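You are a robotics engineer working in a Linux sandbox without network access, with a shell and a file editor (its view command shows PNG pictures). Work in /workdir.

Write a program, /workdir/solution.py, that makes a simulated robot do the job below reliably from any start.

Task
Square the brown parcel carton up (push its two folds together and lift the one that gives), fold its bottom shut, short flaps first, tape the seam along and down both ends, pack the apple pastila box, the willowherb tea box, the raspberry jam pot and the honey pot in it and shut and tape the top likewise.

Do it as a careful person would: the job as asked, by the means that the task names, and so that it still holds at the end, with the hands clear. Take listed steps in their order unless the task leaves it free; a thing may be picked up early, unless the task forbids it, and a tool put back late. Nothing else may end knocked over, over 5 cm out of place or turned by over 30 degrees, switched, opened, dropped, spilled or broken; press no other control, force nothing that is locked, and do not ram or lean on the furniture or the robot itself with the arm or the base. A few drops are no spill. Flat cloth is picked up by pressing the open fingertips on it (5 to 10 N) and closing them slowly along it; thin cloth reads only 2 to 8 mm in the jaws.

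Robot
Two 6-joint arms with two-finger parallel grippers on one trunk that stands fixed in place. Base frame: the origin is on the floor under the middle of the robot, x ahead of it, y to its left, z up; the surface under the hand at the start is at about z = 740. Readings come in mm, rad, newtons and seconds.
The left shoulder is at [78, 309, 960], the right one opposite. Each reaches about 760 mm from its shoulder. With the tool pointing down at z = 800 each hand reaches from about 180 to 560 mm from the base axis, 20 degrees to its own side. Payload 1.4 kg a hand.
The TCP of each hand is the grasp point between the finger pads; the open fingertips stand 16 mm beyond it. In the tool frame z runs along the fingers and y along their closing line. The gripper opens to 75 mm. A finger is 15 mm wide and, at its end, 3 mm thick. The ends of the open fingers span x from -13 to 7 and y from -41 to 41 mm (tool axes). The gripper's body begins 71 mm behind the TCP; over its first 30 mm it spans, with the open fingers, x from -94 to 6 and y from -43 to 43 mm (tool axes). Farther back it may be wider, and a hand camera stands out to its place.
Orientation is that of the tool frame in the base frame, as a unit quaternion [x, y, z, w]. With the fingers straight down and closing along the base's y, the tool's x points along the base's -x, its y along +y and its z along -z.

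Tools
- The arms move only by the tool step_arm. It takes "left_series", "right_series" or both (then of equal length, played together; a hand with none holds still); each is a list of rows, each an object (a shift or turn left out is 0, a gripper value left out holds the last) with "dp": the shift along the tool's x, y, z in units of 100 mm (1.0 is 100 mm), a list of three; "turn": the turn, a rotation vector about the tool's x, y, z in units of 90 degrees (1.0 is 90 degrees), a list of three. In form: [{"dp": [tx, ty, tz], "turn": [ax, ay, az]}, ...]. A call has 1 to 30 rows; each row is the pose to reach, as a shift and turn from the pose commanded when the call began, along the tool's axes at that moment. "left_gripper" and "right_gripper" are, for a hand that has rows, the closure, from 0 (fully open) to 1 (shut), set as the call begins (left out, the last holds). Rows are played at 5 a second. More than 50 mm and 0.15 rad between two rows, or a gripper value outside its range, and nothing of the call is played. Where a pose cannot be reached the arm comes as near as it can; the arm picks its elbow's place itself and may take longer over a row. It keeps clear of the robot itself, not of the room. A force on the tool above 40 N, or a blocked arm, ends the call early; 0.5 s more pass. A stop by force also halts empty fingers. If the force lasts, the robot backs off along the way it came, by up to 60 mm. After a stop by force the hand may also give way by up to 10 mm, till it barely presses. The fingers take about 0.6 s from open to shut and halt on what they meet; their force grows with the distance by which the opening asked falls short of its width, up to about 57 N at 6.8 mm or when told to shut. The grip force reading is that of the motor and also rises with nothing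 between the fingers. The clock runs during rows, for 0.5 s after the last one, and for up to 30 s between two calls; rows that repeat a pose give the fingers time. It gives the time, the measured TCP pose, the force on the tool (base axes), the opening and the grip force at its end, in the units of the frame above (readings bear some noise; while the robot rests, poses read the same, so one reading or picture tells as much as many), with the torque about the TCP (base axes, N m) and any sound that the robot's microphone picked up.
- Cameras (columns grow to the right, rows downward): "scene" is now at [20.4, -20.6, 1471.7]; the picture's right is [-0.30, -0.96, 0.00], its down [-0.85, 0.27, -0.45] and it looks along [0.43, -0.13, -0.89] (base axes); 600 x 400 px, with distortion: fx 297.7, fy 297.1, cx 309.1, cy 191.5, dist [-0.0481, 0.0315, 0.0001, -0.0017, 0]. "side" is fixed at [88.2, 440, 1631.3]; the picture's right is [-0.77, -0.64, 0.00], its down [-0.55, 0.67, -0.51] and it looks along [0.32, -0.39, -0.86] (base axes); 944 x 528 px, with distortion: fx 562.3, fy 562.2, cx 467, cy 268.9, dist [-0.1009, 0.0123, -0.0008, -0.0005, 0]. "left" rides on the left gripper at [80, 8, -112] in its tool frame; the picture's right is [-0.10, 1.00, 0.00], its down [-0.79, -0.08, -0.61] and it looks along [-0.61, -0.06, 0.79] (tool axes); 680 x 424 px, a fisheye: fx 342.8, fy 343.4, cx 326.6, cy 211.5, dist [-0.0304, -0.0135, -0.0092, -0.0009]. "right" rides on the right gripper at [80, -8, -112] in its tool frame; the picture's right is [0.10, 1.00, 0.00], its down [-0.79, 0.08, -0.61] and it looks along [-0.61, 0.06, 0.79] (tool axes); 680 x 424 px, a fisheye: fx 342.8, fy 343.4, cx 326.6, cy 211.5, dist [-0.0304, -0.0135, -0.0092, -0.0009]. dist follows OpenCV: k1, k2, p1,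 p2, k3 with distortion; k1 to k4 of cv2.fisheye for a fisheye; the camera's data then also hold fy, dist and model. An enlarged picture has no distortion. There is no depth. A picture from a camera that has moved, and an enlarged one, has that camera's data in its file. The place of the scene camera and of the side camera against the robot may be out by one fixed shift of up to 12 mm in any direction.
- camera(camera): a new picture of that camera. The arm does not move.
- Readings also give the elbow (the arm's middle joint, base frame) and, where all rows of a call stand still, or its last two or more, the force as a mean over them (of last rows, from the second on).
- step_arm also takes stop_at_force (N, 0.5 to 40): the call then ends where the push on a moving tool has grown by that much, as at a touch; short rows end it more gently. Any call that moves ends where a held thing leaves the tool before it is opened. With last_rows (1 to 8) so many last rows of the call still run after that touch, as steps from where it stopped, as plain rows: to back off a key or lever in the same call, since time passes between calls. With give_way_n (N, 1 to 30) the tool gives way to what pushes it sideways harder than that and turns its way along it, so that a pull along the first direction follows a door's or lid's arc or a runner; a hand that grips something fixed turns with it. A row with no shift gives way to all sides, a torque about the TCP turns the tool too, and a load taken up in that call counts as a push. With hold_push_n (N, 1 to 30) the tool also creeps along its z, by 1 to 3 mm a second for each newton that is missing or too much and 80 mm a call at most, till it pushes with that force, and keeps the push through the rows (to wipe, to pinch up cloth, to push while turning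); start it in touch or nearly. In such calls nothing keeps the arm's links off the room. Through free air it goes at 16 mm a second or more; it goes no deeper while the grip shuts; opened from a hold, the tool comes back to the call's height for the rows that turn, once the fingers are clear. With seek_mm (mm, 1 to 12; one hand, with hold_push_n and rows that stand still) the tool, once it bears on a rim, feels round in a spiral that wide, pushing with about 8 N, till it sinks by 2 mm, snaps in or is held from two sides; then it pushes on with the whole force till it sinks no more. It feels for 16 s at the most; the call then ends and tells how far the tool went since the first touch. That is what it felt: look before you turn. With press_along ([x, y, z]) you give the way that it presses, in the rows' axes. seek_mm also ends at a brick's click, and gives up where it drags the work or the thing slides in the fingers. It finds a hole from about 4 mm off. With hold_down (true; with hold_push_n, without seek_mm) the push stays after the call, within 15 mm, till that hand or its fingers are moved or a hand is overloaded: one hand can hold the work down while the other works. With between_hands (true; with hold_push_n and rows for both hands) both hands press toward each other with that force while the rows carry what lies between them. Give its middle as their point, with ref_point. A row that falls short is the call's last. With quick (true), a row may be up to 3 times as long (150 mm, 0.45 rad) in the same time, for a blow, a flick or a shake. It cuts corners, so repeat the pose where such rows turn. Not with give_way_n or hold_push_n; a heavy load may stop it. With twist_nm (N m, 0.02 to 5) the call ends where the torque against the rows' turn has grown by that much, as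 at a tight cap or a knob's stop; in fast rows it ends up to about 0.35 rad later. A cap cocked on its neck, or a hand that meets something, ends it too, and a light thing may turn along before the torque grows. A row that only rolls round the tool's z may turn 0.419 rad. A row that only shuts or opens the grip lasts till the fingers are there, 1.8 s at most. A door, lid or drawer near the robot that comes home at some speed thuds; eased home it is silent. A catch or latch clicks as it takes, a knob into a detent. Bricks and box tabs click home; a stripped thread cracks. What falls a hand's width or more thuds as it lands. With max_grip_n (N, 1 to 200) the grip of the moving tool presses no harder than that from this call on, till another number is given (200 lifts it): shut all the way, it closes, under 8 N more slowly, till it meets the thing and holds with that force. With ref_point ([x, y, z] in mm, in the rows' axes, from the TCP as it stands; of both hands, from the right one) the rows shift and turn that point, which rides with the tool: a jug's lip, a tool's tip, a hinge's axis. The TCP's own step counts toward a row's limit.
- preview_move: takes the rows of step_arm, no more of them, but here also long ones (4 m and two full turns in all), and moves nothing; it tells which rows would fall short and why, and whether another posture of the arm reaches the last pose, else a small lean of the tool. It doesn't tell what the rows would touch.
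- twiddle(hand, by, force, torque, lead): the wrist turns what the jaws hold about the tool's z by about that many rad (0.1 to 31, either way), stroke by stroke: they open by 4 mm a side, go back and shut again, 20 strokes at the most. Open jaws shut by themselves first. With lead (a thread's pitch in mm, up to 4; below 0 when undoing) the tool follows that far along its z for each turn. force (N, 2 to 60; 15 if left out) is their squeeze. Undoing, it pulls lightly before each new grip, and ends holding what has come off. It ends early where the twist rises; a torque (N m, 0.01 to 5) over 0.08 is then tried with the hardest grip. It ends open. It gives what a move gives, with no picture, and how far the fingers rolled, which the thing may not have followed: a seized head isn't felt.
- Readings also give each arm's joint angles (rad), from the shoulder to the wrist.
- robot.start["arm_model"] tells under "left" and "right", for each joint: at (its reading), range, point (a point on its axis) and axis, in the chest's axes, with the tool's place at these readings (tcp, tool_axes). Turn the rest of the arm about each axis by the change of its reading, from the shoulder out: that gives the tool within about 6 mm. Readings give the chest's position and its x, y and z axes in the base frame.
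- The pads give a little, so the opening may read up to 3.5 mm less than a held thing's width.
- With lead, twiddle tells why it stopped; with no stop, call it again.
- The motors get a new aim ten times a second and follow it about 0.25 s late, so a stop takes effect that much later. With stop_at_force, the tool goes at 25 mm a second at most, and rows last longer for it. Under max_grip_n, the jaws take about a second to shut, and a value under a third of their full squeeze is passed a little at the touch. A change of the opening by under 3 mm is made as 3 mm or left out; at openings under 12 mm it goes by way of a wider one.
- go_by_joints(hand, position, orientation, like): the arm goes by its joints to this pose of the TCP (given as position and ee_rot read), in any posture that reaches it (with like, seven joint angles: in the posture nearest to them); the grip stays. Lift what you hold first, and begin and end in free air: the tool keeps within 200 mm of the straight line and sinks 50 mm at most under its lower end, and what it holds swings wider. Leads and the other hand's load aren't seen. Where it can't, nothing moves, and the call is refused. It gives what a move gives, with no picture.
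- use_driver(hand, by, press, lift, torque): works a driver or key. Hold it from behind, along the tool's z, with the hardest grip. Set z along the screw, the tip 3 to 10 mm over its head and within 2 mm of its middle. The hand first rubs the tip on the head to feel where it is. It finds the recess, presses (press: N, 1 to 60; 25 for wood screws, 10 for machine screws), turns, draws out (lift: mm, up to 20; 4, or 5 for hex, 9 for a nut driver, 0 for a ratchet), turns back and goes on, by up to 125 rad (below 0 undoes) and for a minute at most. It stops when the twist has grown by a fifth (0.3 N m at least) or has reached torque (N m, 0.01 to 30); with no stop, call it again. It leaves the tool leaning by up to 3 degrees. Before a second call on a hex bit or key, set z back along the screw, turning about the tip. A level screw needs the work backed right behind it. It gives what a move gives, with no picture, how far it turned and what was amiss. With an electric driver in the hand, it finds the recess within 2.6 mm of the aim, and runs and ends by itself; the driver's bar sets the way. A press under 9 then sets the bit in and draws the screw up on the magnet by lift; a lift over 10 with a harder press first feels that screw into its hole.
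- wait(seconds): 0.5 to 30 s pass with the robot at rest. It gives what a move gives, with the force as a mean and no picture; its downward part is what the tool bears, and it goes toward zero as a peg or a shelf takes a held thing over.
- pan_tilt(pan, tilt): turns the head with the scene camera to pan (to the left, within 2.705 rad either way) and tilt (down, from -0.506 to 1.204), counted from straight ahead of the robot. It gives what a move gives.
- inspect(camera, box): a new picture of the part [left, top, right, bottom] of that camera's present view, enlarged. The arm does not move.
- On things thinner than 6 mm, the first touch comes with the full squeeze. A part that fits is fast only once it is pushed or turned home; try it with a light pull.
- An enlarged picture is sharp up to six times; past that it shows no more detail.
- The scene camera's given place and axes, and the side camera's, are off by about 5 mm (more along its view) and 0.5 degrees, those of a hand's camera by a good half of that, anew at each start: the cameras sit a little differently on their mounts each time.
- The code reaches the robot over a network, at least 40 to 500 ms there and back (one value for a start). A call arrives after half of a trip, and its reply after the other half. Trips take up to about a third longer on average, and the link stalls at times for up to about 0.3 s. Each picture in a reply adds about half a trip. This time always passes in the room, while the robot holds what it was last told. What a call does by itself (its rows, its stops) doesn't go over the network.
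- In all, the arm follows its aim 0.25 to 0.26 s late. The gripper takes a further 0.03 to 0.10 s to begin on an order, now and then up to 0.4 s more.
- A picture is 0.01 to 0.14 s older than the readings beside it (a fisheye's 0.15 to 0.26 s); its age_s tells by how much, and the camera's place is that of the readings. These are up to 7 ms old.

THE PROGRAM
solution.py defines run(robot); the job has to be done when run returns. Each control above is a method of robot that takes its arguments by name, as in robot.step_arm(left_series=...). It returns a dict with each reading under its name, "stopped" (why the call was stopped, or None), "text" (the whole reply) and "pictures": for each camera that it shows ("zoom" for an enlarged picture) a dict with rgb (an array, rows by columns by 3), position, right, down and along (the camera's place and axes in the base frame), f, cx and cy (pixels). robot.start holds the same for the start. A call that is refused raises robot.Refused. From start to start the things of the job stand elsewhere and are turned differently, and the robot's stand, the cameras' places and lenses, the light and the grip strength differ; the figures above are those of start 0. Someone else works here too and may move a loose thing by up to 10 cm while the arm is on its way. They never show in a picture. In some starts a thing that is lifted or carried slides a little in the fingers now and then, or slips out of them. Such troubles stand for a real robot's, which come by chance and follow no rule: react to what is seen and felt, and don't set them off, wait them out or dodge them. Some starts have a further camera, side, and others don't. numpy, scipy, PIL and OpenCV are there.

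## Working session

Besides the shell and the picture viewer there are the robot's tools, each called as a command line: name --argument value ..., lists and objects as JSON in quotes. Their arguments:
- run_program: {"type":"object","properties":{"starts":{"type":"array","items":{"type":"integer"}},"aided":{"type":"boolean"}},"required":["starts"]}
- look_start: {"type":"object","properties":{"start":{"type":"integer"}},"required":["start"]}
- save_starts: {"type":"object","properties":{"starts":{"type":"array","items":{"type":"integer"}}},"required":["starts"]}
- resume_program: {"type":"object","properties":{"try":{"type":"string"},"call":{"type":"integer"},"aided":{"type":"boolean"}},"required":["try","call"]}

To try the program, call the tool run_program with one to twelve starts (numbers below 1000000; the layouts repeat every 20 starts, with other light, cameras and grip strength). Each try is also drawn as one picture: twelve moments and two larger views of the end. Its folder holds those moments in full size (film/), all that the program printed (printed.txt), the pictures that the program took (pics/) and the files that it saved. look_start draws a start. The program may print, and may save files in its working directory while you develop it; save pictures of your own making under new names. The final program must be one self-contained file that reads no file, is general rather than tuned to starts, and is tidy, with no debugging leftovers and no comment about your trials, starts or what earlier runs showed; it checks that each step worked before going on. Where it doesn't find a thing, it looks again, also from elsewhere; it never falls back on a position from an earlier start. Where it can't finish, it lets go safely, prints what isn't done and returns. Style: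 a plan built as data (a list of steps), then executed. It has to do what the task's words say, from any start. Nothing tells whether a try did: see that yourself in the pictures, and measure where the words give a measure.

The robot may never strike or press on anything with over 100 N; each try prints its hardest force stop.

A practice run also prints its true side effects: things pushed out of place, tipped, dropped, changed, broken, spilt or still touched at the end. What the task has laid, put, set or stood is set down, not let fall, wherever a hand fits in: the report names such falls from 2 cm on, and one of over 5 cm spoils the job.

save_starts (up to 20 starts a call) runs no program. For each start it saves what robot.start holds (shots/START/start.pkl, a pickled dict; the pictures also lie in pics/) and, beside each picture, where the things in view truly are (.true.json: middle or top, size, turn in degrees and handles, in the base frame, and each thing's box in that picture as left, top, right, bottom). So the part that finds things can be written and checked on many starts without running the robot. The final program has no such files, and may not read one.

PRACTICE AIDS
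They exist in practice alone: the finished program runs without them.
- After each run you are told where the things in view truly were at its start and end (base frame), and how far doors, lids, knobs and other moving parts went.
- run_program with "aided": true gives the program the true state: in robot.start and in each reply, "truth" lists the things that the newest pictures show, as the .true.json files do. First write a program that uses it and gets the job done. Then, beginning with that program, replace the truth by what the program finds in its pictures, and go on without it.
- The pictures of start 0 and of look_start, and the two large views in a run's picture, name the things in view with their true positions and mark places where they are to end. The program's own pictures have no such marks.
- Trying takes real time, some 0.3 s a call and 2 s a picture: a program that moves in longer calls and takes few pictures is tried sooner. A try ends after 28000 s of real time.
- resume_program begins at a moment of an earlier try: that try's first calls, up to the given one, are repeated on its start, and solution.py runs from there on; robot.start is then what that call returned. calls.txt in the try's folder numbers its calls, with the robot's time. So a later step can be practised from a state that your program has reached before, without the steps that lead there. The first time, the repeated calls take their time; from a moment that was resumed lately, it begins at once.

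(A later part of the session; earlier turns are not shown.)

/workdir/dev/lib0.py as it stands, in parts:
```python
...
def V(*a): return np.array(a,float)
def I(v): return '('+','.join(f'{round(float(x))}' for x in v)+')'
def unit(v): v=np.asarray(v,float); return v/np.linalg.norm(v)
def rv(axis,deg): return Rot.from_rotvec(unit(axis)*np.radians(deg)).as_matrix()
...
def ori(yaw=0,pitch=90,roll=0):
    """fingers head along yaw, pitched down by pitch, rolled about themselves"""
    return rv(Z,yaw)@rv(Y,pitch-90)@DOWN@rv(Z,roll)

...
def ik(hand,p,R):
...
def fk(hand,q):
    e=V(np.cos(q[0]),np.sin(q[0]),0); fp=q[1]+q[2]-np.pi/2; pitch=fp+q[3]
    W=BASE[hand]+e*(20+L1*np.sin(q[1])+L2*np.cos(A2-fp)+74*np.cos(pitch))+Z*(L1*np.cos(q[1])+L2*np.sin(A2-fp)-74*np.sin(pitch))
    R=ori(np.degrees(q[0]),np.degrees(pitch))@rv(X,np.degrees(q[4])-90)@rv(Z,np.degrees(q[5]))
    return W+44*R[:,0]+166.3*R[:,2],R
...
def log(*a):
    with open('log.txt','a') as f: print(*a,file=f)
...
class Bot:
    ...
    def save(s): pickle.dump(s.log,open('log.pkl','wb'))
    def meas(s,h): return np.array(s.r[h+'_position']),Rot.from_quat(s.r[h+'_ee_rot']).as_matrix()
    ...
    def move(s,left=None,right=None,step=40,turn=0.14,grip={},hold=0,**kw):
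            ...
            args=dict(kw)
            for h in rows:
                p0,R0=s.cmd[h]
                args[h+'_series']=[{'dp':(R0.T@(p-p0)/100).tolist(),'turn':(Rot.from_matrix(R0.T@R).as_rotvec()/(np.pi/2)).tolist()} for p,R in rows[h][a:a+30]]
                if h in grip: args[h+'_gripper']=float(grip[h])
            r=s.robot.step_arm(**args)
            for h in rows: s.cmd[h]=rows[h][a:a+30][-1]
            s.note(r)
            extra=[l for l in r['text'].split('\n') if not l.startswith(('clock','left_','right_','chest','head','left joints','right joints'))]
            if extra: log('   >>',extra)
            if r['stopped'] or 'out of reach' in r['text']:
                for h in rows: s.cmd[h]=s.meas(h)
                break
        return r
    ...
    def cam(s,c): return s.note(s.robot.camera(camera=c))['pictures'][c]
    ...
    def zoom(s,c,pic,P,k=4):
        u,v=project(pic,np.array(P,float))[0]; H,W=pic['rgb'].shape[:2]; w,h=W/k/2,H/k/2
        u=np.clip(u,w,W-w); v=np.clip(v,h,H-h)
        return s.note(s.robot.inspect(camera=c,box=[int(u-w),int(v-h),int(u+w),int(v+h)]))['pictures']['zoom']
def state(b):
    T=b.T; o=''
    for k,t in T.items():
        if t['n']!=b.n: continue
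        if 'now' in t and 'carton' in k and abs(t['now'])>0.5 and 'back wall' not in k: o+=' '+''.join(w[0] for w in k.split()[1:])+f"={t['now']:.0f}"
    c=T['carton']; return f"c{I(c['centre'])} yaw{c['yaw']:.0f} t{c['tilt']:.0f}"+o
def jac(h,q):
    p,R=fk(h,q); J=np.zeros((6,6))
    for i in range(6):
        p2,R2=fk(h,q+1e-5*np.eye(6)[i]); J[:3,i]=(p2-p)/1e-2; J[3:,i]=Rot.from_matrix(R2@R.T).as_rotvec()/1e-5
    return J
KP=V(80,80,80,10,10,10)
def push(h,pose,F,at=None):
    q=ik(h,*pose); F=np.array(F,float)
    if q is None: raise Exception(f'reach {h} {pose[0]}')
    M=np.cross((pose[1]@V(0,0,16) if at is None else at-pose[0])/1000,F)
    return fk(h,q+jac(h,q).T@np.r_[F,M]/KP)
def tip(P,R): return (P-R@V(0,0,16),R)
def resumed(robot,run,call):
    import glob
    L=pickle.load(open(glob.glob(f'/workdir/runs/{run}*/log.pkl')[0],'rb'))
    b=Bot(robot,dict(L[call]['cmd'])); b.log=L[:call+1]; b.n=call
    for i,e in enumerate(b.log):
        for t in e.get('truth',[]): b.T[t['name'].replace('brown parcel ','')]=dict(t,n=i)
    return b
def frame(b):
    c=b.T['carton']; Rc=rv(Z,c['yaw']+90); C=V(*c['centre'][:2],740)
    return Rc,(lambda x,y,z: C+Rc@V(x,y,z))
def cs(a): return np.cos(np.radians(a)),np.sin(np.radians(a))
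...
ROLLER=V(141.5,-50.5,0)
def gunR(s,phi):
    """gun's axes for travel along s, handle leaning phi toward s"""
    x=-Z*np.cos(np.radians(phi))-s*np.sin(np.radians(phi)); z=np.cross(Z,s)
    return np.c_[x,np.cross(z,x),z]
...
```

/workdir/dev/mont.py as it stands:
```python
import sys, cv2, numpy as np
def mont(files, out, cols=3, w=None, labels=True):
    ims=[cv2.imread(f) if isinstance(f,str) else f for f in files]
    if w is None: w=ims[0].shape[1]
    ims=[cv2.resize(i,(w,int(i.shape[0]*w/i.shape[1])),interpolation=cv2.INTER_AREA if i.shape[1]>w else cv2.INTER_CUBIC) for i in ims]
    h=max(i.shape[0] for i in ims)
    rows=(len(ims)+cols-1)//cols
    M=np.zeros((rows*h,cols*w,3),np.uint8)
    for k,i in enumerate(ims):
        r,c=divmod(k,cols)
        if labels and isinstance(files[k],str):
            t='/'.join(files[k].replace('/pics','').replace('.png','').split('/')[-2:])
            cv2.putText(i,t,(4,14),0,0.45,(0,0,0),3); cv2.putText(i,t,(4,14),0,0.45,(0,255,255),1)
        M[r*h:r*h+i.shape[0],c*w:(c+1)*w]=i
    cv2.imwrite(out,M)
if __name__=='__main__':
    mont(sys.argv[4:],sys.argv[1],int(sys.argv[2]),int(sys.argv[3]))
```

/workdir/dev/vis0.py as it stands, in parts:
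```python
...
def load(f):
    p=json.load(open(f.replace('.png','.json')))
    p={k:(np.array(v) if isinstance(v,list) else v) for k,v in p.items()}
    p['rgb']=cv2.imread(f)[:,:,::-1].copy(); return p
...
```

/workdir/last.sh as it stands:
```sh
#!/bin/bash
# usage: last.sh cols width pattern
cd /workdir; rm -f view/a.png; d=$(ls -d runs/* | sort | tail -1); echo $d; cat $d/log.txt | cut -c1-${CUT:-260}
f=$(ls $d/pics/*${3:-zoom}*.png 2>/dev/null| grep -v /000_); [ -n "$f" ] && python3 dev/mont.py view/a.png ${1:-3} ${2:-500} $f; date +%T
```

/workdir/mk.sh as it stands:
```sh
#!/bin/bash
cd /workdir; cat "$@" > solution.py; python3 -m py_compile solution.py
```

View /workdir/view/a.png

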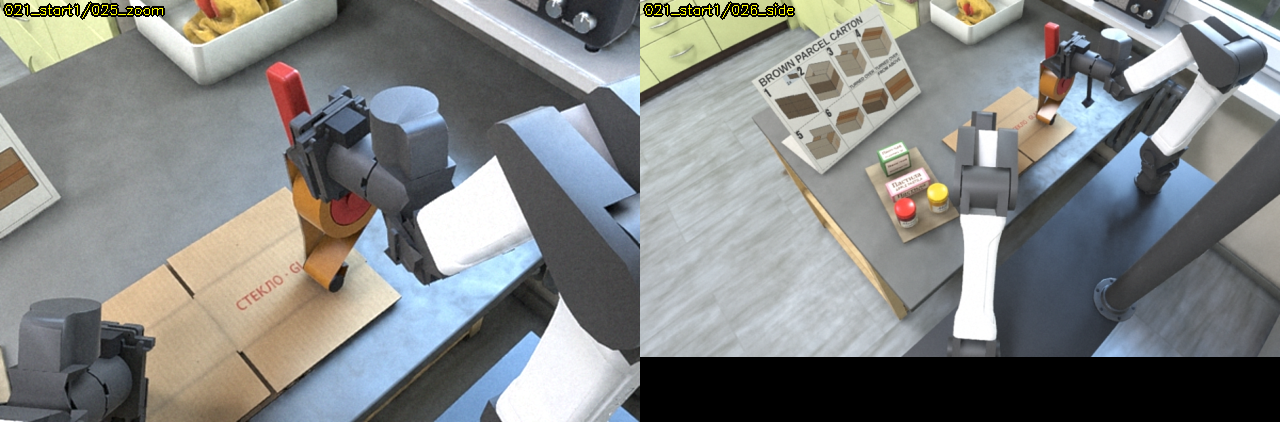

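```bash
cd /workdir && cat >> dev/lib0.py <<'EOF'
def loaded(h,pose,loads):
    """command that holds pose while the tool exerts the (force, point) loads"""
    q=ik(h,*pose)
    if q is None: raise Exception(f'reach {h} {pose[0]}')
    w=sum(np.r_[F,np.cross((P-pose[0])/1000,F)] for F,P in loads)
    return fk(h,q+jac(h,q).T@w/KP)
class Gun:
    def __init__(s,b,h,Rrel,hand='right'): s.b,s.h,s.Rrel,s.hand=b,h,Rrel,hand
    def pose(s,Pr,Rg,F=(0,0,0)):
        return loaded(s.hand,(Pr+Rg@(s.h-ROLLER),Rg@s.Rrel),[(Z*4.2,Pr+Rg@(V(10,-10,0)-ROLLER)),(V(*F),Pr)])
    def now(s):
        P,R=s.b.meas(s.hand); Rg=R@s.Rrel.T; return P+Rg@(ROLLER-s.h),Rg
    def force(s):
        b=s.b; q=ik(s.hand,*b.meas(s.hand)); tau=KP*(ik(s.hand,*b.cmd[s.hand])-q); Pr,Rg=s.now(); P=b.meas(s.hand)[0]; J=jac(s.hand,q)
        A=lambda Q: np.array([J.T@np.r_[e,np.cross((Q-P)/1000,e)] for e in np.eye(3)]).T
        tau=tau-A(Pr+Rg@(V(10,-10,0)-ROLLER))@Z*4.2; w=1/V(.8,.8,.8,.12,.12,.12)
        return np.linalg.lstsq(A(Pr)*w[:,None],tau*w,rcond=None)[0],tau
    def show(s,tag,dirn=Y):
        Pr,Rg=s.now(); F,tau=s.force()
        log(f"[{s.b.n}] {tag} roller{I(Pr)} phi {np.degrees(np.arctan2(-Rg[:,0]@dirn,-Rg[2,0])):.0f} lean {np.degrees(np.arcsin(Rg[2,2])):.1f} F{F} tau{I(tau*100)}",s.b.r['stopped'] or '')
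EOF
cat > dev/e13.py <<'EOF'
def run(robot):
    b=resumed(robot,'021',20); p=b.cam('scene'); Rc,W=frame(b)
    g=Gun(b,*pickle.load(open('/workdir/runs/021_start1/grasp.pkl','rb')))
    others=lambda: log('   ',state(b),[{k:v for k,v in t.items() if k!='box'} for n,t in b.T.items() if 'tape' in n and 'gun' not in n])
    Zm=lambda P: b.zoom('scene',p,P,3)
    R=gunR(Y,15)
    b.move(right=g.pose(W(0,-200,60),R),step=15); g.show('free')
    b.move(right=g.pose(W(0,-200,23),R,(0,0,-3)),step=10); g.show('press')
    for y in (-185,-170,-150,-120,-90):
        b.move(right=g.pose(W(0,y,23),R,(0,0,-3)),step=8); g.show(y)
    others(); Zm(W(0,-150,40))
    b.move(right=g.pose(W(0,-50,50),R),step=8); g.show('air')
    b.move(right=g.pose(W(0,-30,80),R),step=8); g.show('air')
    others(); Zm(W(0,-120,40))
    b.save()
EOF
./mk.sh dev/lib0.py dev/e13.py
```

```text
(no output)
```

resume_program --try "021_start1" --call 20 --aided true

```text
start 1: the program ran to its end; ended at 57 s after 12 calls; force stops 0; side effects: parcel left is still touched; parcel gun is still touched; picture: runs/022_start1/film.png
truly, at the start (base frame, mm): brown parcel carton middle [449.0, -173.0, 742.0], turned -90.0 degrees; apple pastila box middle [503.0, 98.0, 765.0], turned -104.0 degrees; brown parcel carton inside top [404.0, -173.0, 813.0], turned -90.0 degrees; willowherb tea box middle [584.0, 79.0, 783.0], turned -104.0 degrees; raspberry jam pot middle [428.0, 162.0, 785.0], turned -104.0 degrees; honey pot middle [407.0, 76.0, 785.0], turned -104.0 degrees; brown parcel carton left bottom flap middle [366.0, -143.0, 748.0], turned to 0.0 degrees (shut 90.0, open 0.0); brown parcel carton front bottom flap middle [362.0, -173.0, 742.0], turned to 0.0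 degrees (shut 90.0, open 0.0); brown parcel carton left wall middle [449.0, -143.0, 748.0], turned to 2.0 degrees (shut 90.0, open 0.0); brown parcel carton back bottom flap middle [362.0, -313.0, 751.0], turned to 0.0 degrees (shut 90.0, open 0.0); brown parcel carton back wall middle [448.0, -313.0, 751.0], turned to 178.0 degrees (shut 90.0, open 0.0); brown parcel carton left top flap middle [531.0, -143.0, 748.0], turned to 0.0 degrees (shut 90.0, open 0.0); brown parcel carton front top flap middle [535.0, -174.0, 742.0], turned to 0.0 degrees (shut 90.0, open 0.0); brown parcel carton back top flap middle [535.0, -313.0, 751.0], turned to 0.0 degrees (shut 90.0, open 0.0); parcel goods board middle [495.0, 100.0, 744.0], turned -104.0 degrees
truly, at the end (base frame, mm): brown parcel carton middle [451.0, -176.0, 742.0], turned -91.0 degrees; apple pastila box middle [503.0, 98.0, 765.0], turned -104.0 degrees; brown parcel carton inside top [406.0, -176.0, 813.0], turned -91.0 degrees; willowherb tea box middle [584.0, 79.0, 783.0], turned -104.0 degrees; raspberry jam pot middle [428.0, 162.0, 785.0], turned -104.0 degrees; honey pot middle [407.0, 76.0, 785.0], turned -104.0 degrees; brown parcel carton left wall middle [451.0, -146.0, 748.0], turned to 2.0 degrees (shut 90.0, open 0.0); red tape gun middle [451.0, -217.0, 961.0], turned -96.0 degrees; brown parcel carton left bottom flap middle [369.0, -145.0, 748.0], turned to 0.0 degrees (shut 90.0, open 0.0); brown parcel carton front bottom flap middle [365.0, -175.0, 742.0], turned to 0.0 degrees (shut 90.0, open 0.0); brown parcel carton left top flap middle [534.0, -147.0, 748.0], turned to 0.0 degrees (shut 90.0, open 0.0); brown parcel carton front top flap middle [537.0, -177.0, 742.0], turned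 to 0.0 degrees (shut 90.0, open 0.0); parcel goods board middle [495.0, 100.0, 744.0], turned -104.0 degrees; brown parcel carton back wall middle [450.0, -316.0, 751.0], turned to 178.0 degrees (shut 90.0, open 0.0); brown parcel carton back bottom flap middle [363.0, -315.0, 751.0], turned to 0.0 degrees (shut 90.0, open 0.0); brown parcel carton back top flap middle [536.0, -317.0, 751.0], turned to 0.0 degrees (shut 90.0, open 0.0)
truly, parts that move: brown parcel carton left bottom flap turns from 90 (shut) to 0 (open) degrees: 0 at the start, 0 to 0 on the way, 0 at the end; brown parcel carton front bottom flap turns from 90 (shut) to 0 (open) degrees: 0 at the start, 0 to 0 on the way, 0 at the end; brown parcel carton left wall turns from 90 (shut) to 0 (open) degrees: 2 at the start, 2 to 2 on the way, 2 at the end; brown parcel carton back bottom flap turns from 90 (shut) to 0 (open) degrees: 0 at the start, 0 to 0 on the way, 0 at the end; brown parcel carton back wall turns from 90 (shut) to 0 (open) degrees: 178 at the start, 178 to 178 on the way, 178 at the end; brown parcel carton left top flap turns from 90 (shut) to 0 (open) degrees: 0 at the start, 0 to 0 on the way, 0 at the end; brown parcel carton front top flap turns from 90 (shut) to 0 (open) degrees: 0 at the start, 0 to 0 on the way, 0 at the end; brown parcel carton back top flap turns from 90 (shut) to 0 (open) degrees: 0 at the start, 0 to 0 on the way, 0 at the end
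```

```bash
cd /workdir && CUT=500 ./last.sh 2 600
```

```text
runs/022_start1
[22] free roller(451,-374,803) phi 14 lean -0.3 F[-0.3 -0.4  0.3] tau(0,-9,100,-6,0,-14) 
[23] press roller(449,-375,768) phi 14 lean -0.2 F[ 5.7 -1.  -7.8] tau(24,296,179,43,4,-1) 
[24] -185 roller(451,-362,768) phi 15 lean -0.4 F[ 1.6 -0.3 -4.1] tau(51,225,209,52,5,5) 
[25] -170 roller(453,-348,768) phi 15 lean -0.6 F[-1.2  0.1 -1.6] tau(61,170,216,62,7,8) 
[26] -150 roller(453,-327,768) phi 15 lean -0.8 F[-1.5  0.2 -1.8] tau(34,133,170,74,3,10) 
[27] -120 roller(451,-296,767) phi 15 lean -0.8 F[ 3.  -0.3 -6.2] tau(-2,173,90,78,-7,6) 
[28] -90 roller(452,-267,767) phi 15 lean -1.0 F[ 1.9 -0.3 -5.5] tau(46,151,40,88,-1,6) 
    c(451,-176,742) yaw-91 t0 lw=2 []
[30] air roller(447,-226,784) phi 15 lean 0.6 F[-2.9 -0.   2.8] tau(30,-69,-95,10,8,-7) 
[31] air roller(449,-205,815) phi 15 lean 0.2 F[-4.6  0.1  3.9] tau(25,-94,-97,19,6,-8) 
    c(451,-176,742) yaw-91 t0 lw=2 []
09:07:18
```

View /workdir/view/a.png

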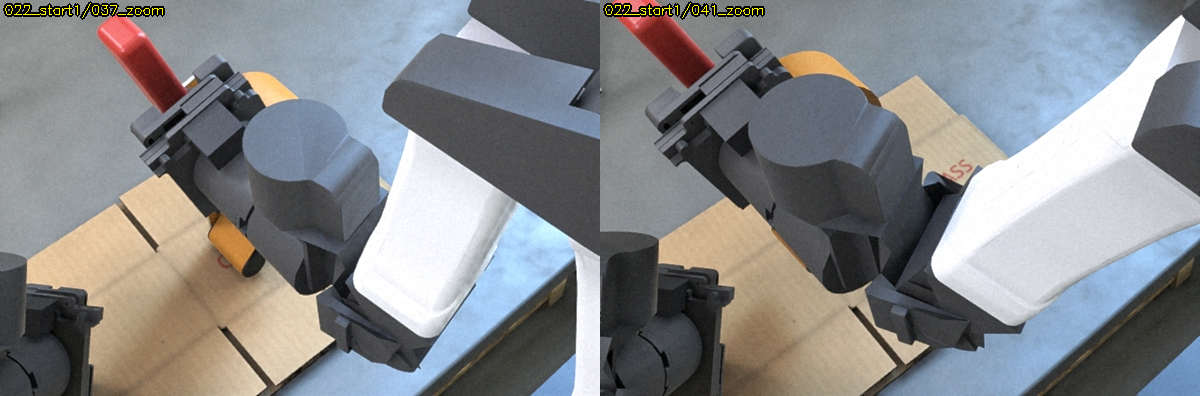

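```bash
cd /workdir && cat > dev/e13.py <<'EOF'
def run(robot):
    b=resumed(robot,'021',20); p=b.cam('side'); Rc,W=frame(b)
    g=Gun(b,*pickle.load(open('/workdir/runs/021_start1/grasp.pkl','rb')))
    others=lambda: log('   ',state(b),[{k:v for k,v in t.items() if k!='box'} for n,t in b.T.items() if 'tape' in n and 'gun' not in n],b.T['red tape gun']['foot_top_z'])
    Zm=lambda P,k=5: b.zoom('side',p,P,k)
    R=gunR(Y,0)
    b.move(right=g.pose(W(0,-190,60),R),step=15); g.show('free')
    b.move(right=g.pose(W(0,-190,23),R),step=10); 
    b.move(right=g.pose(W(0,-190,23),R,(0,0,-12)),step=10,hold=3); g.show('press'); others()
    for y in (-170,-130):
        b.move(right=g.pose(W(0,y,23),R,(0,0,-12)),step=8); g.show(y)
    Zm(W(0,-150,40)); others()
    for f in (-20,-35,-45,-52):
        R=gunR(Y,f)
        b.move(right=g.pose(W(0,-130,23),R,(0,0,-8)),step=10,hold=2); g.show(f); others()
    Zm(W(0,-150,40))
    R=gunR(Y,-30)
    b.move(right=[g.pose(W(0,-130,23),R,(0,0,-8)),g.pose(W(0,-90,23),R,(0,0,-8))],step=10); g.show('on')
    b.move(right=g.pose(W(0,-60,70),R),step=8); g.show('air')
    Zm(W(0,-120,40)); others()
    b.save()
EOF
./mk.sh dev/lib0.py dev/e13.py
```

```text
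(no output)
```

resume_program --try "021_start1" --call 20 --aided true

```text
start 1: the program crashed; ended at 54 s after 8 calls; force stops 0; side effects: parcel left is still touched; parcel gun is still touched; picture: runs/023_start1/film.png
truly, at the start (base frame, mm): brown parcel carton middle [449.0, -173.0, 742.0], turned -90.0 degrees; apple pastila box middle [503.0, 98.0, 765.0], turned -104.0 degrees; brown parcel carton inside top [404.0, -173.0, 813.0], turned -90.0 degrees; willowherb tea box middle [584.0, 79.0, 783.0], turned -104.0 degrees; raspberry jam pot middle [428.0, 162.0, 785.0], turned -104.0 degrees; honey pot middle [407.0, 76.0, 785.0], turned -104.0 degrees; brown parcel carton left bottom flap middle [366.0, -143.0, 748.0], turned to 0.0 degrees (shut 90.0, open 0.0); brown parcel carton front bottom flap middle [362.0, -173.0, 742.0], turned to 0.0 degrees (shut 90.0, open 0.0); brown parcel carton left wall middle [449.0, -143.0, 748.0], turned to 2.0 degrees (shut 90.0, open 0.0); brown parcel carton back bottom flap middle [362.0, -313.0, 751.0], turned to 0.0 degrees (shut 90.0, open 0.0); brown parcel carton back wall middle [448.0, -313.0, 751.0], turned to 178.0 degrees (shut 90.0, open 0.0); brown parcel carton left top flap middle [531.0, -143.0, 748.0], turned to 0.0 degrees (shut 90.0, open 0.0); brown parcel carton front top flap middle [535.0, -174.0, 742.0], turned to 0.0 degrees (shut 90.0, open 0.0); brown parcel carton back top flap middle [535.0, -313.0, 751.0], turned to 0.0 degrees (shut 90.0, open 0.0); parcel goods board middle [495.0, 100.0, 744.0], turned -104.0 degrees
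truly, at the end (base frame, mm): brown parcel carton middle [451.0, -176.0, 742.0], turned -91.0 degrees; apple pastila box middle [503.0, 98.0, 765.0], turned -104.0 degrees; brown parcel carton inside top [406.0, -176.0, 813.0], turned -91.0 degrees; willowherb tea box middle [584.0, 79.0, 783.0], turned -104.0 degrees; raspberry jam pot middle [428.0, 162.0, 785.0], turned -104.0 degrees; honey pot middle [407.0, 76.0, 785.0], turned -104.0 degrees; brown parcel carton left wall middle [451.0, -146.0, 748.0], turned to 2.0 degrees (shut 90.0, open 0.0); red tape gun middle [451.0, -404.0, 879.0], turned 93.0 degrees; brown parcel carton left bottom flap middle [369.0, -145.0, 748.0], turned to 0.0 degrees (shut 90.0, open 0.0); brown parcel carton front bottom flap middle [365.0, -175.0, 742.0], turned to 0.0 degrees (shut 90.0, open 0.0); brown parcel carton left top flap middle [534.0, -147.0, 748.0], turned to 0.0 degrees (shut 90.0, open 0.0); brown parcel carton front top flap middle [537.0, -177.0, 742.0], turned to 0.0 degrees (shut 90.0, open 0.0); brown parcel carton back wall middle [450.0, -316.0, 751.0], turned to 178.0 degrees (shut 90.0, open 0.0); brown parcel carton back top flap middle [536.0, -317.0, 751.0], turned to 0.0 degrees (shut 90.0, open 0.0); parcel goods board middle [495.0, 100.0, 744.0], turned -104.0 degrees; brown parcel carton back bottom flap middle [363.0, -315.0, 751.0], turned to 0.0 degrees (shut 90.0, open 0.0)
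truly, parts that move: brown parcel carton left bottom flap turns from 90 (shut) to 0 (open) degrees: 0 at the start, 0 to 0 on the way, 0 at the end; brown parcel carton front bottom flap turns from 90 (shut) to 0 (open) degrees: 0 at the start, 0 to 0 on the way, 0 at the end; brown parcel carton left wall turns from 90 (shut) to 0 (open) degrees: 2 at the start, 2 to 2 on the way, 2 at the end; brown parcel carton back bottom flap turns from 90 (shut) to 0 (open) degrees: 0 at the start, 0 to 0 on the way, 0 at the end; brown parcel carton back wall turns from 90 (shut) to 0 (open) degrees: 178 at the start, 178 to 178 on the way, 178 at the end; brown parcel carton left top flap turns from 90 (shut) to 0 (open) degrees: 0 at the start, 0 to 0 on the way, 0 at the end; brown parcel carton front top flap turns from 90 (shut) to 0 (open) degrees: 0 at the start, 0 to 0 on the way, 0 at the end; brown parcel carton back top flap turns from 90 (shut) to 0 (open) degrees: 0 at the start, 0 to 0 on the way, 0 at the end
Traceback (most recent call last):
  File "solution.py", line 199, in run
    b.move(right=g.pose(W(0,-130,23),R,(0,0,-8)),step=10,hold=2); g.show(f); others()
    ~~~~~~^^^^^^^^^^^^^^^^^^^^^^^^^^^^^^^^^^^^^^^^^^^^^^^^^^^^^^
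  File "solution.py", line 92, in move
    if margin(h,p,R)<0.0: s.save(); raise Exception(f'reach {h} {p} {ik(h,p,R)}')
                                    ^^^^^^^^^^^^^^^^^^^^^^^^^^^^^^^^^^^^^^^^^^^^^
Exception: reach right [ 448.9 -416.   900.3] [-0.5  0.4  2.7 -1.6  1.   0.4]
```

```bash
cd /workdir && CUT=500 ./last.sh 2 700
```

```text
runs/023_start1
[22] free roller(442,-363,796) phi -0 lean 0.9 F[ 2.2  0.4 -1.2] tau(-46,78,-75,-19,-10,2) 
[24] press roller(445,-367,762) phi 0 lean 0.3 F[  3.4   0.6 -14.9] tau(17,503,337,243,-2,-32) 
    c(451,-176,742) yaw-91 t0 lw=2 [] [749.0, 1060.0]
[25] -170 roller(448,-355,763) phi 1 lean 0.3 F[  2.    0.7 -13.2] tau(108,462,453,243,-6,-26) 
[26] -130 roller(451,-316,763) phi 1 lean -0.2 F[ -1.8   0.2 -10.4] tau(136,364,451,281,1,-25) 
    c(451,-176,742) yaw-91 t0 lw=2 [] [751.0, 1060.0]
[28] -20 roller(449,-313,761) phi -19 lean 0.2 F[ 1.2  1.2 -8.1] tau(13,355,177,123,-11,-60) 
    c(451,-176,742) yaw-91 t0 lw=2 [] [713.0, 1045.0]
09:09:02
```

View /workdir/view/a.png

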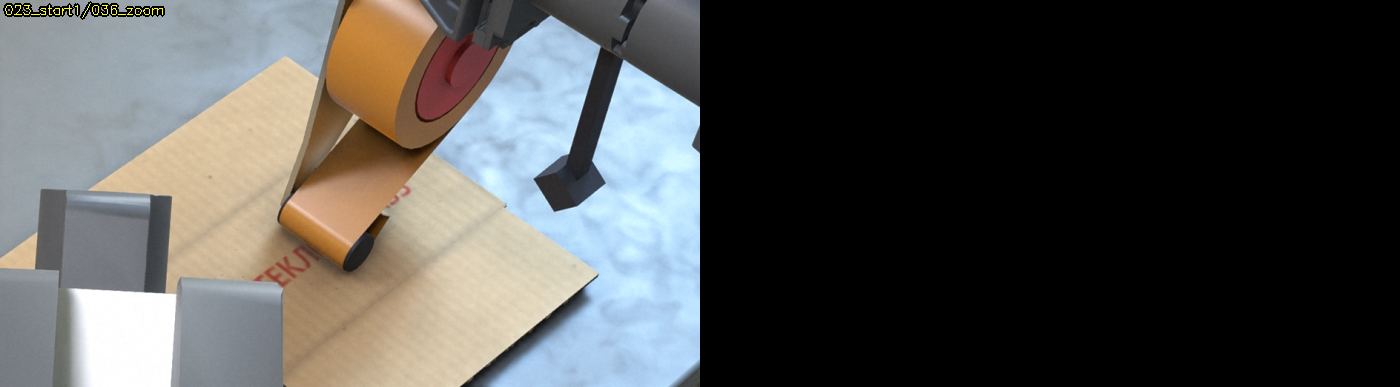

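```bash
cd /workdir && cat > dev/e13.py <<'EOF'
def run(robot):
    b=resumed(robot,'021',20); p=b.cam('side'); Rc,W=frame(b)
    g=Gun(b,*pickle.load(open('/workdir/runs/021_start1/grasp.pkl','rb')))
    others=lambda: log('   ',state(b),[{k:v for k,v in t.items() if k!='box'} for n,t in b.T.items() if 'tape' in n and 'gun' not in n])
    Zm=lambda P,k=5: b.zoom('side',p,P,k)
    R=gunR(Y,0); x=108
    b.move(right=[g.pose(W(0,-190,70),R),g.pose(W(x,-150,70),R)],step=15); g.show('free')
    b.move(right=g.pose(W(x,-150,20),R),step=10); 
    b.move(right=g.pose(W(x,-150,20),R,(0,0,-8)),step=10,hold=3); g.show('press')
    b.move(right=g.pose(W(x,-110,20),R,(0,0,-8)),step=8); g.show('roll')
    Zm(W(x,-130,40)); others()
    for f in (-35,-45,-55):
        R=gunR(Y,f)
        b.move(right=g.pose(W(x,-110,20),R,(0,0,-5)),step=10,hold=2); g.show(f)
    Zm(W(x,-130,40))
    R=gunR(Y,-30)
    b.move(right=[g.pose(W(x,-110,20),R,(0,0,-5)),g.pose(W(x,-70,20),R,(0,0,-5))],step=10); g.show('on')
    b.move(right=g.pose(W(x,-50,70),R),step=8); g.show('air')
    Zm(W(x,-110,40)); others()
    b.save()
EOF
./mk.sh dev/lib0.py dev/e13.py; python3 dev/dry.py 1 021 20 2>&1 | tail -3 | cut -c1-200
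```

```text
    if margin(h,p,R)<0.0: s.save(); raise Exception(f'reach {h} {p} {ik(h,p,R)}')
                                    ^^^^^^^^^^^^^^^^^^^^^^^^^^^^^^^^^^^^^^^^^^^^^
Exception: reach right [ 561.8 -460.8  843.2] [-0.5  1.   2.1 -1.5  1.   0.9]
```

resume_program --try "021_start1" --call 20 --aided true

```text
start 1: the program crashed; ended at 57 s after 8 calls; force stops 0; side effects: parcel left is still touched; parcel gun is still touched; picture: runs/024_start1/film.png
truly, at the start (base frame, mm): brown parcel carton middle [449.0, -173.0, 742.0], turned -90.0 degrees; apple pastila box middle [503.0, 98.0, 765.0], turned -104.0 degrees; brown parcel carton inside top [404.0, -173.0, 813.0], turned -90.0 degrees; willowherb tea box middle [584.0, 79.0, 783.0], turned -104.0 degrees; raspberry jam pot middle [428.0, 162.0, 785.0], turned -104.0 degrees; honey pot middle [407.0, 76.0, 785.0], turned -104.0 degrees; brown parcel carton left bottom flap middle [366.0, -143.0, 748.0], turned to 0.0 degrees (shut 90.0, open 0.0); brown parcel carton front bottom flap middle [362.0, -173.0, 742.0], turned to 0.0 degrees (shut 90.0, open 0.0); brown parcel carton left wall middle [449.0, -143.0, 748.0], turned to 2.0 degrees (shut 90.0, open 0.0); brown parcel carton back bottom flap middle [362.0, -313.0, 751.0], turned to 0.0 degrees (shut 90.0, open 0.0); brown parcel carton back wall middle [448.0, -313.0, 751.0], turned to 178.0 degrees (shut 90.0, open 0.0); brown parcel carton left top flap middle [531.0, -143.0, 748.0], turned to 0.0 degrees (shut 90.0, open 0.0); brown parcel carton front top flap middle [535.0, -174.0, 742.0], turned to 0.0 degrees (shut 90.0, open 0.0); brown parcel carton back top flap middle [535.0, -313.0,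 751.0], turned to 0.0 degrees (shut 90.0, open 0.0); parcel goods board middle [495.0, 100.0, 744.0], turned -104.0 degrees
truly, at the end (base frame, mm): brown parcel carton middle [451.0, -176.0, 742.0], turned -91.0 degrees; apple pastila box middle [503.0, 98.0, 765.0], turned -104.0 degrees; brown parcel carton inside top [406.0, -176.0, 813.0], turned -91.0 degrees; willowherb tea box middle [584.0, 79.0, 783.0], turned -104.0 degrees; raspberry jam pot middle [428.0, 162.0, 785.0], turned -104.0 degrees; honey pot middle [407.0, 76.0, 785.0], turned -104.0 degrees; brown parcel carton left wall middle [451.0, -146.0, 748.0], turned to 2.0 degrees (shut 90.0, open 0.0); red tape gun middle [563.0, -425.0, 839.0], turned 91.0 degrees; brown parcel carton left bottom flap middle [369.0, -145.0, 748.0], turned to 0.0 degrees (shut 90.0, open 0.0); brown parcel carton front bottom flap middle [365.0, -175.0, 742.0], turned to 0.0 degrees (shut 90.0, open 0.0); brown parcel carton left top flap middle [534.0, -147.0, 748.0], turned to 0.0 degrees (shut 90.0, open 0.0); brown parcel carton front top flap middle [537.0, -177.0, 742.0], turned to 0.0 degrees (shut 90.0, open 0.0); brown parcel carton back top flap middle [536.0, -317.0, 750.0], turned to 0.6 degrees (shut 90.0, open 0.0); parcel goods board middle [495.0, 100.0, 744.0], turned -104.0 degrees; brown parcel carton back wall middle [450.0, -316.0, 751.0], turned to 178.0 degrees (shut 90.0, open 0.0); brown parcel carton back bottom flap middle [363.0, -315.0, 751.0], turned to 0.0 degrees (shut 90.0, open 0.0)
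truly, parts that move: brown parcel carton left bottom flap turns from 90 (shut) to 0 (open) degrees: 0 at the start, 0 to 0 on the way, 0 at the end; brown parcel carton front bottom flap turns from 90 (shut) to 0 (open) degrees: 0 at the start, 0 to 0 on the way, 0 at the end; brown parcel carton left wall turns from 90 (shut) to 0 (open) degrees: 2 at the start, 2 to 2 on the way, 2 at the end; brown parcel carton back bottom flap turns from 90 (shut) to 0 (open) degrees: 0 at the start, 0 to 0 on the way, 0 at the end; brown parcel carton back wall turns from 90 (shut) to 0 (open) degrees: 178 at the start, 178 to 178 on the way, 178 at the end; brown parcel carton left top flap turns from 90 (shut) to 0 (open) degrees: 0 at the start, 0 to 0 on the way, 0 at the end; brown parcel carton front top flap turns from 90 (shut) to 0 (open) degrees: 0 at the start, 0 to 0 on the way, 0 at the end; brown parcel carton back top flap turns from 90 (shut) to 0 (open) degrees: 0 at the start, 0 to 0.7 on the way, 0.6 at the end
Traceback (most recent call last):
  File "solution.py", line 198, in run
    b.move(right=g.pose(W(x,-110,20),R,(0,0,-5)),step=10,hold=2); g.show(f)
    ~~~~~~^^^^^^^^^^^^^^^^^^^^^^^^^^^^^^^^^^^^^^^^^^^^^^^^^^^^^^
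  File "solution.py", line 92, in move
    if margin(h,p,R)<0.0: s.save(); raise Exception(f'reach {h} {p} {ik(h,p,R)}')
                                    ^^^^^^^^^^^^^^^^^^^^^^^^^^^^^^^^^^^^^^^^^^^^^
Exception: reach right [ 561.8 -460.8  843.2] [-0.5  1.   2.1 -1.5  1.   0.9]
```

```bash
cd /workdir && CUT=500 ./last.sh 3 520
```

```text
runs/024_start1
[22] free roller(555,-328,812) phi 0 lean -0.7 F[ 2.   0.1 -2.5] tau(48,62,-132,21,14,0) 
[24] press roller(555,-329,763) phi 0 lean -0.0 F[  4.7   0.6 -12.2] tau(34,494,268,172,5,-24) 
[25] roll roller(561,-294,764) phi 0 lean -0.4 F[ 0.8  0.5 -8.5] tau(56,419,373,180,-11,-20) 
    c(451,-176,742) yaw-91 t0 lw=2 btf=1 []
[27] -35 roller(557,-290,760) phi -34 lean 0.2 F[ 0.   0.4 -4.7] tau(-15,301,60,75,-11,-68) 
[28] -45 roller(561,-295,765) phi -41 lean -2.6 F[ 3.4  3.7 -7.1] tau(-4,392,47,104,10,-49) 
09:11:05
```

View /workdir/view/a.png

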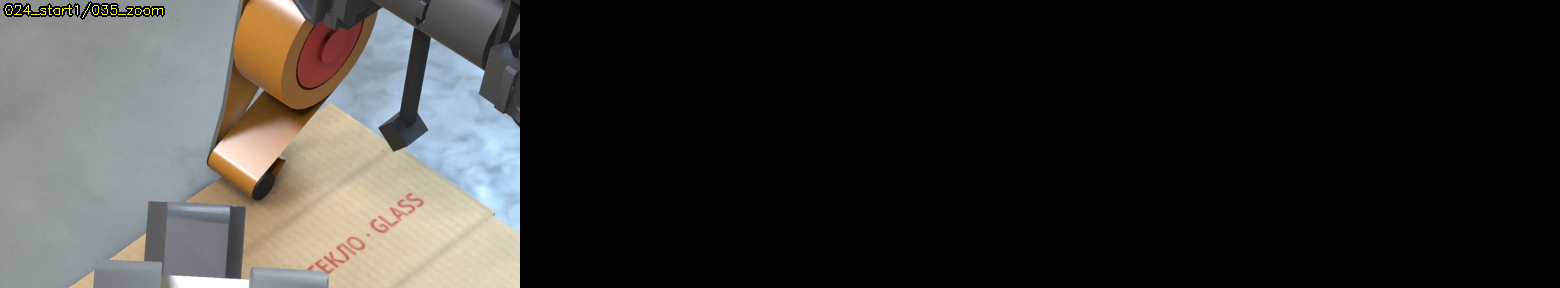

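```bash
cd /workdir
cat > dev/e14.py <<'EOF'
def run(robot):
    b=resumed(robot,'016',20); p=b.cam('scene')
    Rc,W0=frame(b); RL=Rc@rv(X,-30)@ori(0,80); RR=Rc@rv(X,22)@ori(0,80); RL2=ori(-50,45,40)
    lw=lambda: b.T['carton left wall']['now']
    def arc(a,F,t):
        W=lambda *v: W0(*v)-Y*90*t
        c,s=cs(a); C=V(-10,-100-140*c,3.5+140*s); d=unit(V(-10,100,3.5)-C)
        R=RL@Rot.from_rotvec(Rot.from_matrix(RL.T@RL2).as_rotvec()*t).as_matrix()
        return dict(left=push('left',tip(W(-10,98,-2),R),Rc@V(0,-max(F*d[1],2),-2)),right=push('right',tip(W(*C),RR),Rc@d*F))
    for a,F,t in ((15,13,0),(25,12,0),(35,9,0.1),(45,7,0.3),(60,5,0.6),(75,4,0.8),(90,4,1)):
        b.move(**arc(a,F,t),step=10); b.show(f'{a} {F}'); log(state(b))
    Rc,W=frame(b)
    def over(a,dz):
        c,s=cs(a); return tip(W(-10,-100-140*c,3.5+140*s+dz),RR)
    b.move(left=[tip(W(-30,130,30),RL2),tip(W(-110,200,160),RL2)],step=30); log(state(b))
    for m in (130,150,168):
        b.move(right=[over(a,-8) for a in range(100,m,10)]+[over(m,-8)],step=12); b.show(m,['right']); log(state(b))
        b.move(right=[over(a,6) for a in range(m,89,-10)],step=12); b.show(90,['right']); log(state(b))
        if lw()>96: break
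    b.move(right=over(90,50),step=12); log(state(b))
    b.zoom('scene',p,W(0,0,70),2.0)
    b.save()
EOF
./mk.sh dev/lib0.py dev/e14.py; python3 dev/dry.py 1 016 20 2>&1 | tail -3 | cut -c1-200; python3 - <<'EOF'
import sys; sys.path.insert(0,'dev')
from lib0 import *
print(rv(X,-30)@ori(0,80)*10, ori(-50,45,40)*10, ori(-50,45,-40)*10)
EOF
```

```text
dry ok
[[-9.8  0.   1.7]
 [-0.9  8.7 -4.9]
 [-1.5 -5.  -8.5]] [[ 1.4  8.8  4.5]
 [ 8.3  1.4 -5.4]
 [-5.4  4.5 -7.1]] [[-8.4  2.9  4.5]
 [ 0.   8.4 -5.4]
 [-5.4 -4.5 -7.1]]
```

```bash
cd /workdir && sed -i 's/ori(-50,45,40)/ori(-50,45,-40)/' dev/e14.py && ./mk.sh dev/lib0.py dev/e14.py; python3 dev/dry.py 1 016 20 2>&1 | tail -3 | cut -c1-200
```

```text
dry ok
```

resume_program --try "016_start1" --call 20 --aided true

```text
start 1: the program ran to its end; ended at 79 s after 17 calls; force stops 1, the hardest at 43 N; side effects: none; picture: runs/025_start1/film.png
truly, at the start (base frame, mm): brown parcel carton middle [449.0, -173.0, 742.0], turned -90.0 degrees; apple pastila box middle [503.0, 98.0, 765.0], turned -104.0 degrees; brown parcel carton inside top [404.0, -173.0, 813.0], turned -90.0 degrees; willowherb tea box middle [584.0, 79.0, 783.0], turned -104.0 degrees; raspberry jam pot middle [428.0, 162.0, 785.0], turned -104.0 degrees; honey pot middle [407.0, 76.0, 785.0], turned -104.0 degrees; brown parcel carton left bottom flap middle [366.0, -143.0, 748.0], turned to 0.0 degrees (shut 90.0, open 0.0); brown parcel carton front bottom flap middle [362.0, -173.0, 742.0], turned to 0.0 degrees (shut 90.0, open 0.0); brown parcel carton left wall middle [449.0, -143.0, 748.0], turned to 2.0 degrees (shut 90.0, open 0.0); brown parcel carton back bottom flap middle [362.0, -313.0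, 751.0], turned to 0.0 degrees (shut 90.0, open 0.0); brown parcel carton back wall middle [448.0, -313.0, 751.0], turned to 178.0 degrees (shut 90.0, open 0.0); brown parcel carton left top flap middle [531.0, -143.0, 748.0], turned to 0.0 degrees (shut 90.0, open 0.0); brown parcel carton front top flap middle [535.0, -174.0, 742.0], turned to 0.0 degrees (shut 90.0, open 0.0); brown parcel carton back top flap middle [535.0, -313.0, 751.0], turned to 0.0 degrees (shut 90.0, open 0.0); parcel goods board middle [495.0, 100.0, 744.0], turned -104.0 degrees
truly, at the end (base frame, mm): brown parcel carton middle [450.0, -171.0, 742.0], turned -92.0 degrees; apple pastila box middle [503.0, 98.0, 765.0], turned -104.0 degrees; brown parcel carton inside top [406.0, -169.0, 814.0], turned -92.0 degrees; willowherb tea box middle [584.0, 79.0, 783.0], turned -104.0 degrees; raspberry jam pot middle [428.0, 162.0, 785.0], turned -104.0 degrees; honey pot middle [407.0, 76.0, 785.0], turned -104.0 degrees; brown parcel carton back wall middle [447.0, -308.0, 771.0], turned to 169.6 degrees (shut 90.0, open 0.0); brown parcel carton back bottom flap middle [360.0, -306.0, 771.0], turned to 0.1 degrees (shut 90.0, open 0.0); brown parcel carton back top flap middle [533.0, -311.0, 771.0], turned to 0.1 degrees (shut 90.0, open 0.0); brown parcel carton right bottom flap middle [363.0, -337.0, 754.0], turned to -0.1 degrees (shut 90.0, open 0.0); brown parcel carton left bottom flap middle [369.0, -137.0, 758.0], turned to 0.0 degrees (shut 90.0, open 0.0); brown parcel carton left wall middle [451.0, -139.0, 758.0], turned to 10.4 degrees (shut 90.0, open 0.0); brown parcel carton front bottom flap middle [364.0, -168.0, 742.0], turned to -0.0 degrees (shut 90.0, open 0.0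); parcel goods board middle [495.0, 100.0, 744.0], turned -104.0 degrees; brown parcel carton front top flap middle [537.0, -173.0, 742.0], turned to -0.0 degrees (shut 90.0, open 0.0); brown parcel carton left top flap middle [534.0, -141.0, 758.0], turned to 0.0 degrees (shut 90.0, open 0.0)
truly, parts that move: brown parcel carton left bottom flap turns from 90 (shut) to 0 (open) degrees: 0 at the start, 0 to 0 on the way, 0 at the end; brown parcel carton front bottom flap turns from 90 (shut) to 0 (open) degrees: 0 at the start, 0 to 0 on the way, -0 at the end; brown parcel carton left wall turns from 90 (shut) to 0 (open) degrees: 2 at the start, 2 to 34.4 on the way, 10.4 at the end; brown parcel carton back bottom flap turns from 90 (shut) to 0 (open) degrees: 0 at the start, 0 to 0.1 on the way, 0.1 at the end; brown parcel carton back wall turns from 90 (shut) to 0 (open) degrees: 178 at the start, 145.6 to 178 on the way, 169.6 at the end; brown parcel carton left top flap turns from 90 (shut) to 0 (open) degrees: 0 at the start, 0 to 0 on the way, 0 at the end; brown parcel carton front top flap turns from 90 (shut) to 0 (open) degrees: 0 at the start, 0 to 0 on the way, -0 at the end; brown parcel carton back top flap turns from 90 (shut) to 0 (open) degrees: 0 at the start, 0 to 0.1 on the way, 0.1 at the end
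```

```bash
cd /workdir && CUT=200 ./last.sh 1 520
```

```text
runs/025_start1
[22] 15 13 | l p(441,-67,754) e(12,59,-35) r(12,2,6) F(2,13,4) o0.0 | r p(432,-413,786) e(16,-68,-20) r(-15,-5,1) F(0,-13,-1) o0.0 
c(448,-171,742) yaw-91 t0 lw=11 rw=11
[23] 25 12 | l p(442,-67,754) e(12,54,-31) r(10,2,5) F(1,10,3) o0.0 | r p(432,-406,810) e(14,-62,-15) r(-13,-5,0) F(1,-13,1) o0.0 
c(448,-171,742) yaw-91 t0 lw=21 rw=21
[24] 35 9 | l p(442,-69,754) e(12,46,-20) r(7,2,4) F(1,10,4) o0.0 | r p(427,-399,829) e(4,-43,-12) r(-9,-2,0) F(-1,-9,0) o0.0 
c(446,-174,742) yaw-92 t0 lw=30 rw=30
[25] 45 7 | l p(442,-74,754) e(14,48,-12) r(7,3,4) F(0,14,9) o0.0 | r p(425,-398,844) e(-2,-28,-14) r(-6,0,0) F(0,-5,0) o0.0 
c(446,-178,744) yaw-93 t1 lw=34 rw=34
[26] 60 5 | l p(442,-78,754) e(16,60,-3) r(9,3,5) F(-3,17,16) o0.0 | r p(429,-397,867) e(-1,-18,-11) r(-4,0,0) F(-2,-3,0) o0.0 
c(448,-181,753) yaw-92 t6 lw=32 rw=32
[27] 75 4 | l p(441,-80,754) e(17,69,3) r(12,3,6) F(-6,21,21) o0.0 | r p(434,-390,886) e(3,-21,-6) r(-4,-1,0) F(1,-5,0) o0.0 
c(451,-181,758) yaw-92 t10 lw=32 rw=32
   >> ['stops so far: 1, the hardest at 43 N', 'stopped in row 2 (left hand): the force on the tool passed its limit at 43 N (the readings are from after the stop); the commanded pose is now the measu
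[28] 90 4 | l p(439,-72,755) e(0,0,0) r(0,0,0) F(0,1,1) o0.0 | r p(434,-385,889) e(0,0,0) r(0,0,0) F(-1,-1,0) o0.0 stopped in row 2 (left hand): the force on the tool passed its limit at 43 N (the rea
c(451,-177,759) yaw-92 t10 lw=32 rw=32
   >> ['stops so far: 1, the hardest at 43 N']
c(450,-171,742) yaw-92 t0 lw=10 rw=10
   >> ['stops so far: 1, the hardest at 43 N']
[30] 130 | r p(441,-186,871) e(3,7,14) r(2,-1,0) F(-1,-1,0) o0.0 
c(450,-171,742) yaw-92 t0 lw=10 rw=10
   >> ['stops so far: 1, the hardest at 43 N']
[31] 90 | r p(433,-277,904) e(-2,6,0) r(1,1,0) F(-1,2,-1) o0.0 
c(450,-171,742) yaw-92 t0 lw=10 rw=10
   >> ['stops so far: 1, the hardest at 43 N']
[32] 150 | r p(443,-154,835) e(4,8,15) r(2,-1,0) F(0,-2,0) o0.0 
c(450,-171,742) yaw-92 t0 lw=10 rw=10
   >> ['stops so far: 1, the hardest at 43 N']
[33] 90 | r p(434,-277,904) e(-1,6,0) r(1,1,0) F(-1,0,0) o0.0 
c(450,-171,742) yaw-92 t0 lw=10 rw=10
   >> ['stops so far: 1, the hardest at 43 N']
[34] 168 | r p(444,-137,794) e(4,9,15) r(2,-1,0) F(-2,-1,2) o0.0 
c(450,-171,742) yaw-92 t0 lw=10 rw=10
   >> ['stops so far: 1, the hardest at 43 N']
[35] 90 | r p(433,-258,900) e(-2,5,-3) r(1,1,0) F(-1,1,-2) o0.0 
c(450,-171,742) yaw-92 t0 lw=10 rw=10
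   >> ['stops so far: 1, the hardest at 43 N']
c(450,-171,742) yaw-92 t0 lw=10 rw=10
09:14:57
```

View /workdir/view/a.png

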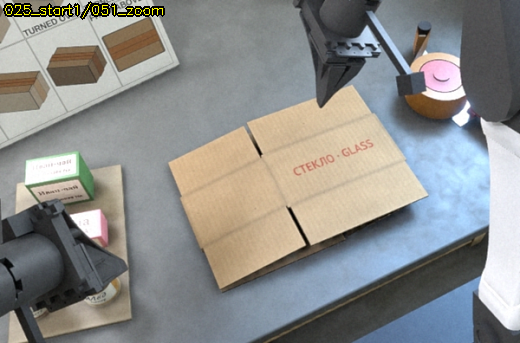

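```bash
cd /workdir
cat > dev/e14.py <<'EOF'
def run(robot):
    b=resumed(robot,'018',27); p=b.cam('scene')
    Rc,W=frame(b); RL=Rc@rv(X,-30)@ori(0,80); RR=Rc@rv(X,22)@ori(0,80); RL2=ori(-50,45,-40)
    lw=lambda: b.T['carton left wall']['now']
    def over(a,dz,dy=0):
        c,s=cs(a); return tip(W(-10,-100-140*c+dy,3.5+140*s+dz),RR)
    b.move(left=tip(W(-10,112,30),RL),right=over(88,0),step=10); b.show(); log(state(b))
    b.move(left=tip(W(-10,10,30),RL2),right=over(88,2,-90),step=10); b.show(); log(state(b))
    Rc,W=frame(b)
    b.move(right=over(92,-10),step=10)
    b.move(left=[tip(W(-30,130,30),RL2),tip(W(-110,200,160),RL2)],step=30); log(state(b))
    for m in (130,150,168):
        Rc,W=frame(b)
        b.move(right=[over(a,-12) for a in range(100,m,10)]+[over(m,-12)],step=12); b.show(m,['right']); log(state(b))
        b.move(right=[over(a,4) for a in range(m,89,-10)],step=12); b.show(90,['right']); log(state(b))
        if lw()>96: break
    b.move(right=over(90,50),step=12); log(state(b))
    b.zoom('scene',p,W(0,0,70),2.0)
    b.save()
EOF
sed -i "s/'left joints','right joints'))/'left joints','right joints','stops so far'))/" dev/lib0.py
./mk.sh dev/lib0.py dev/e14.py; python3 dev/dry.py 1 018 27 2>&1 | tail -3 | cut -c1-200
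```

```text
dry ok
```

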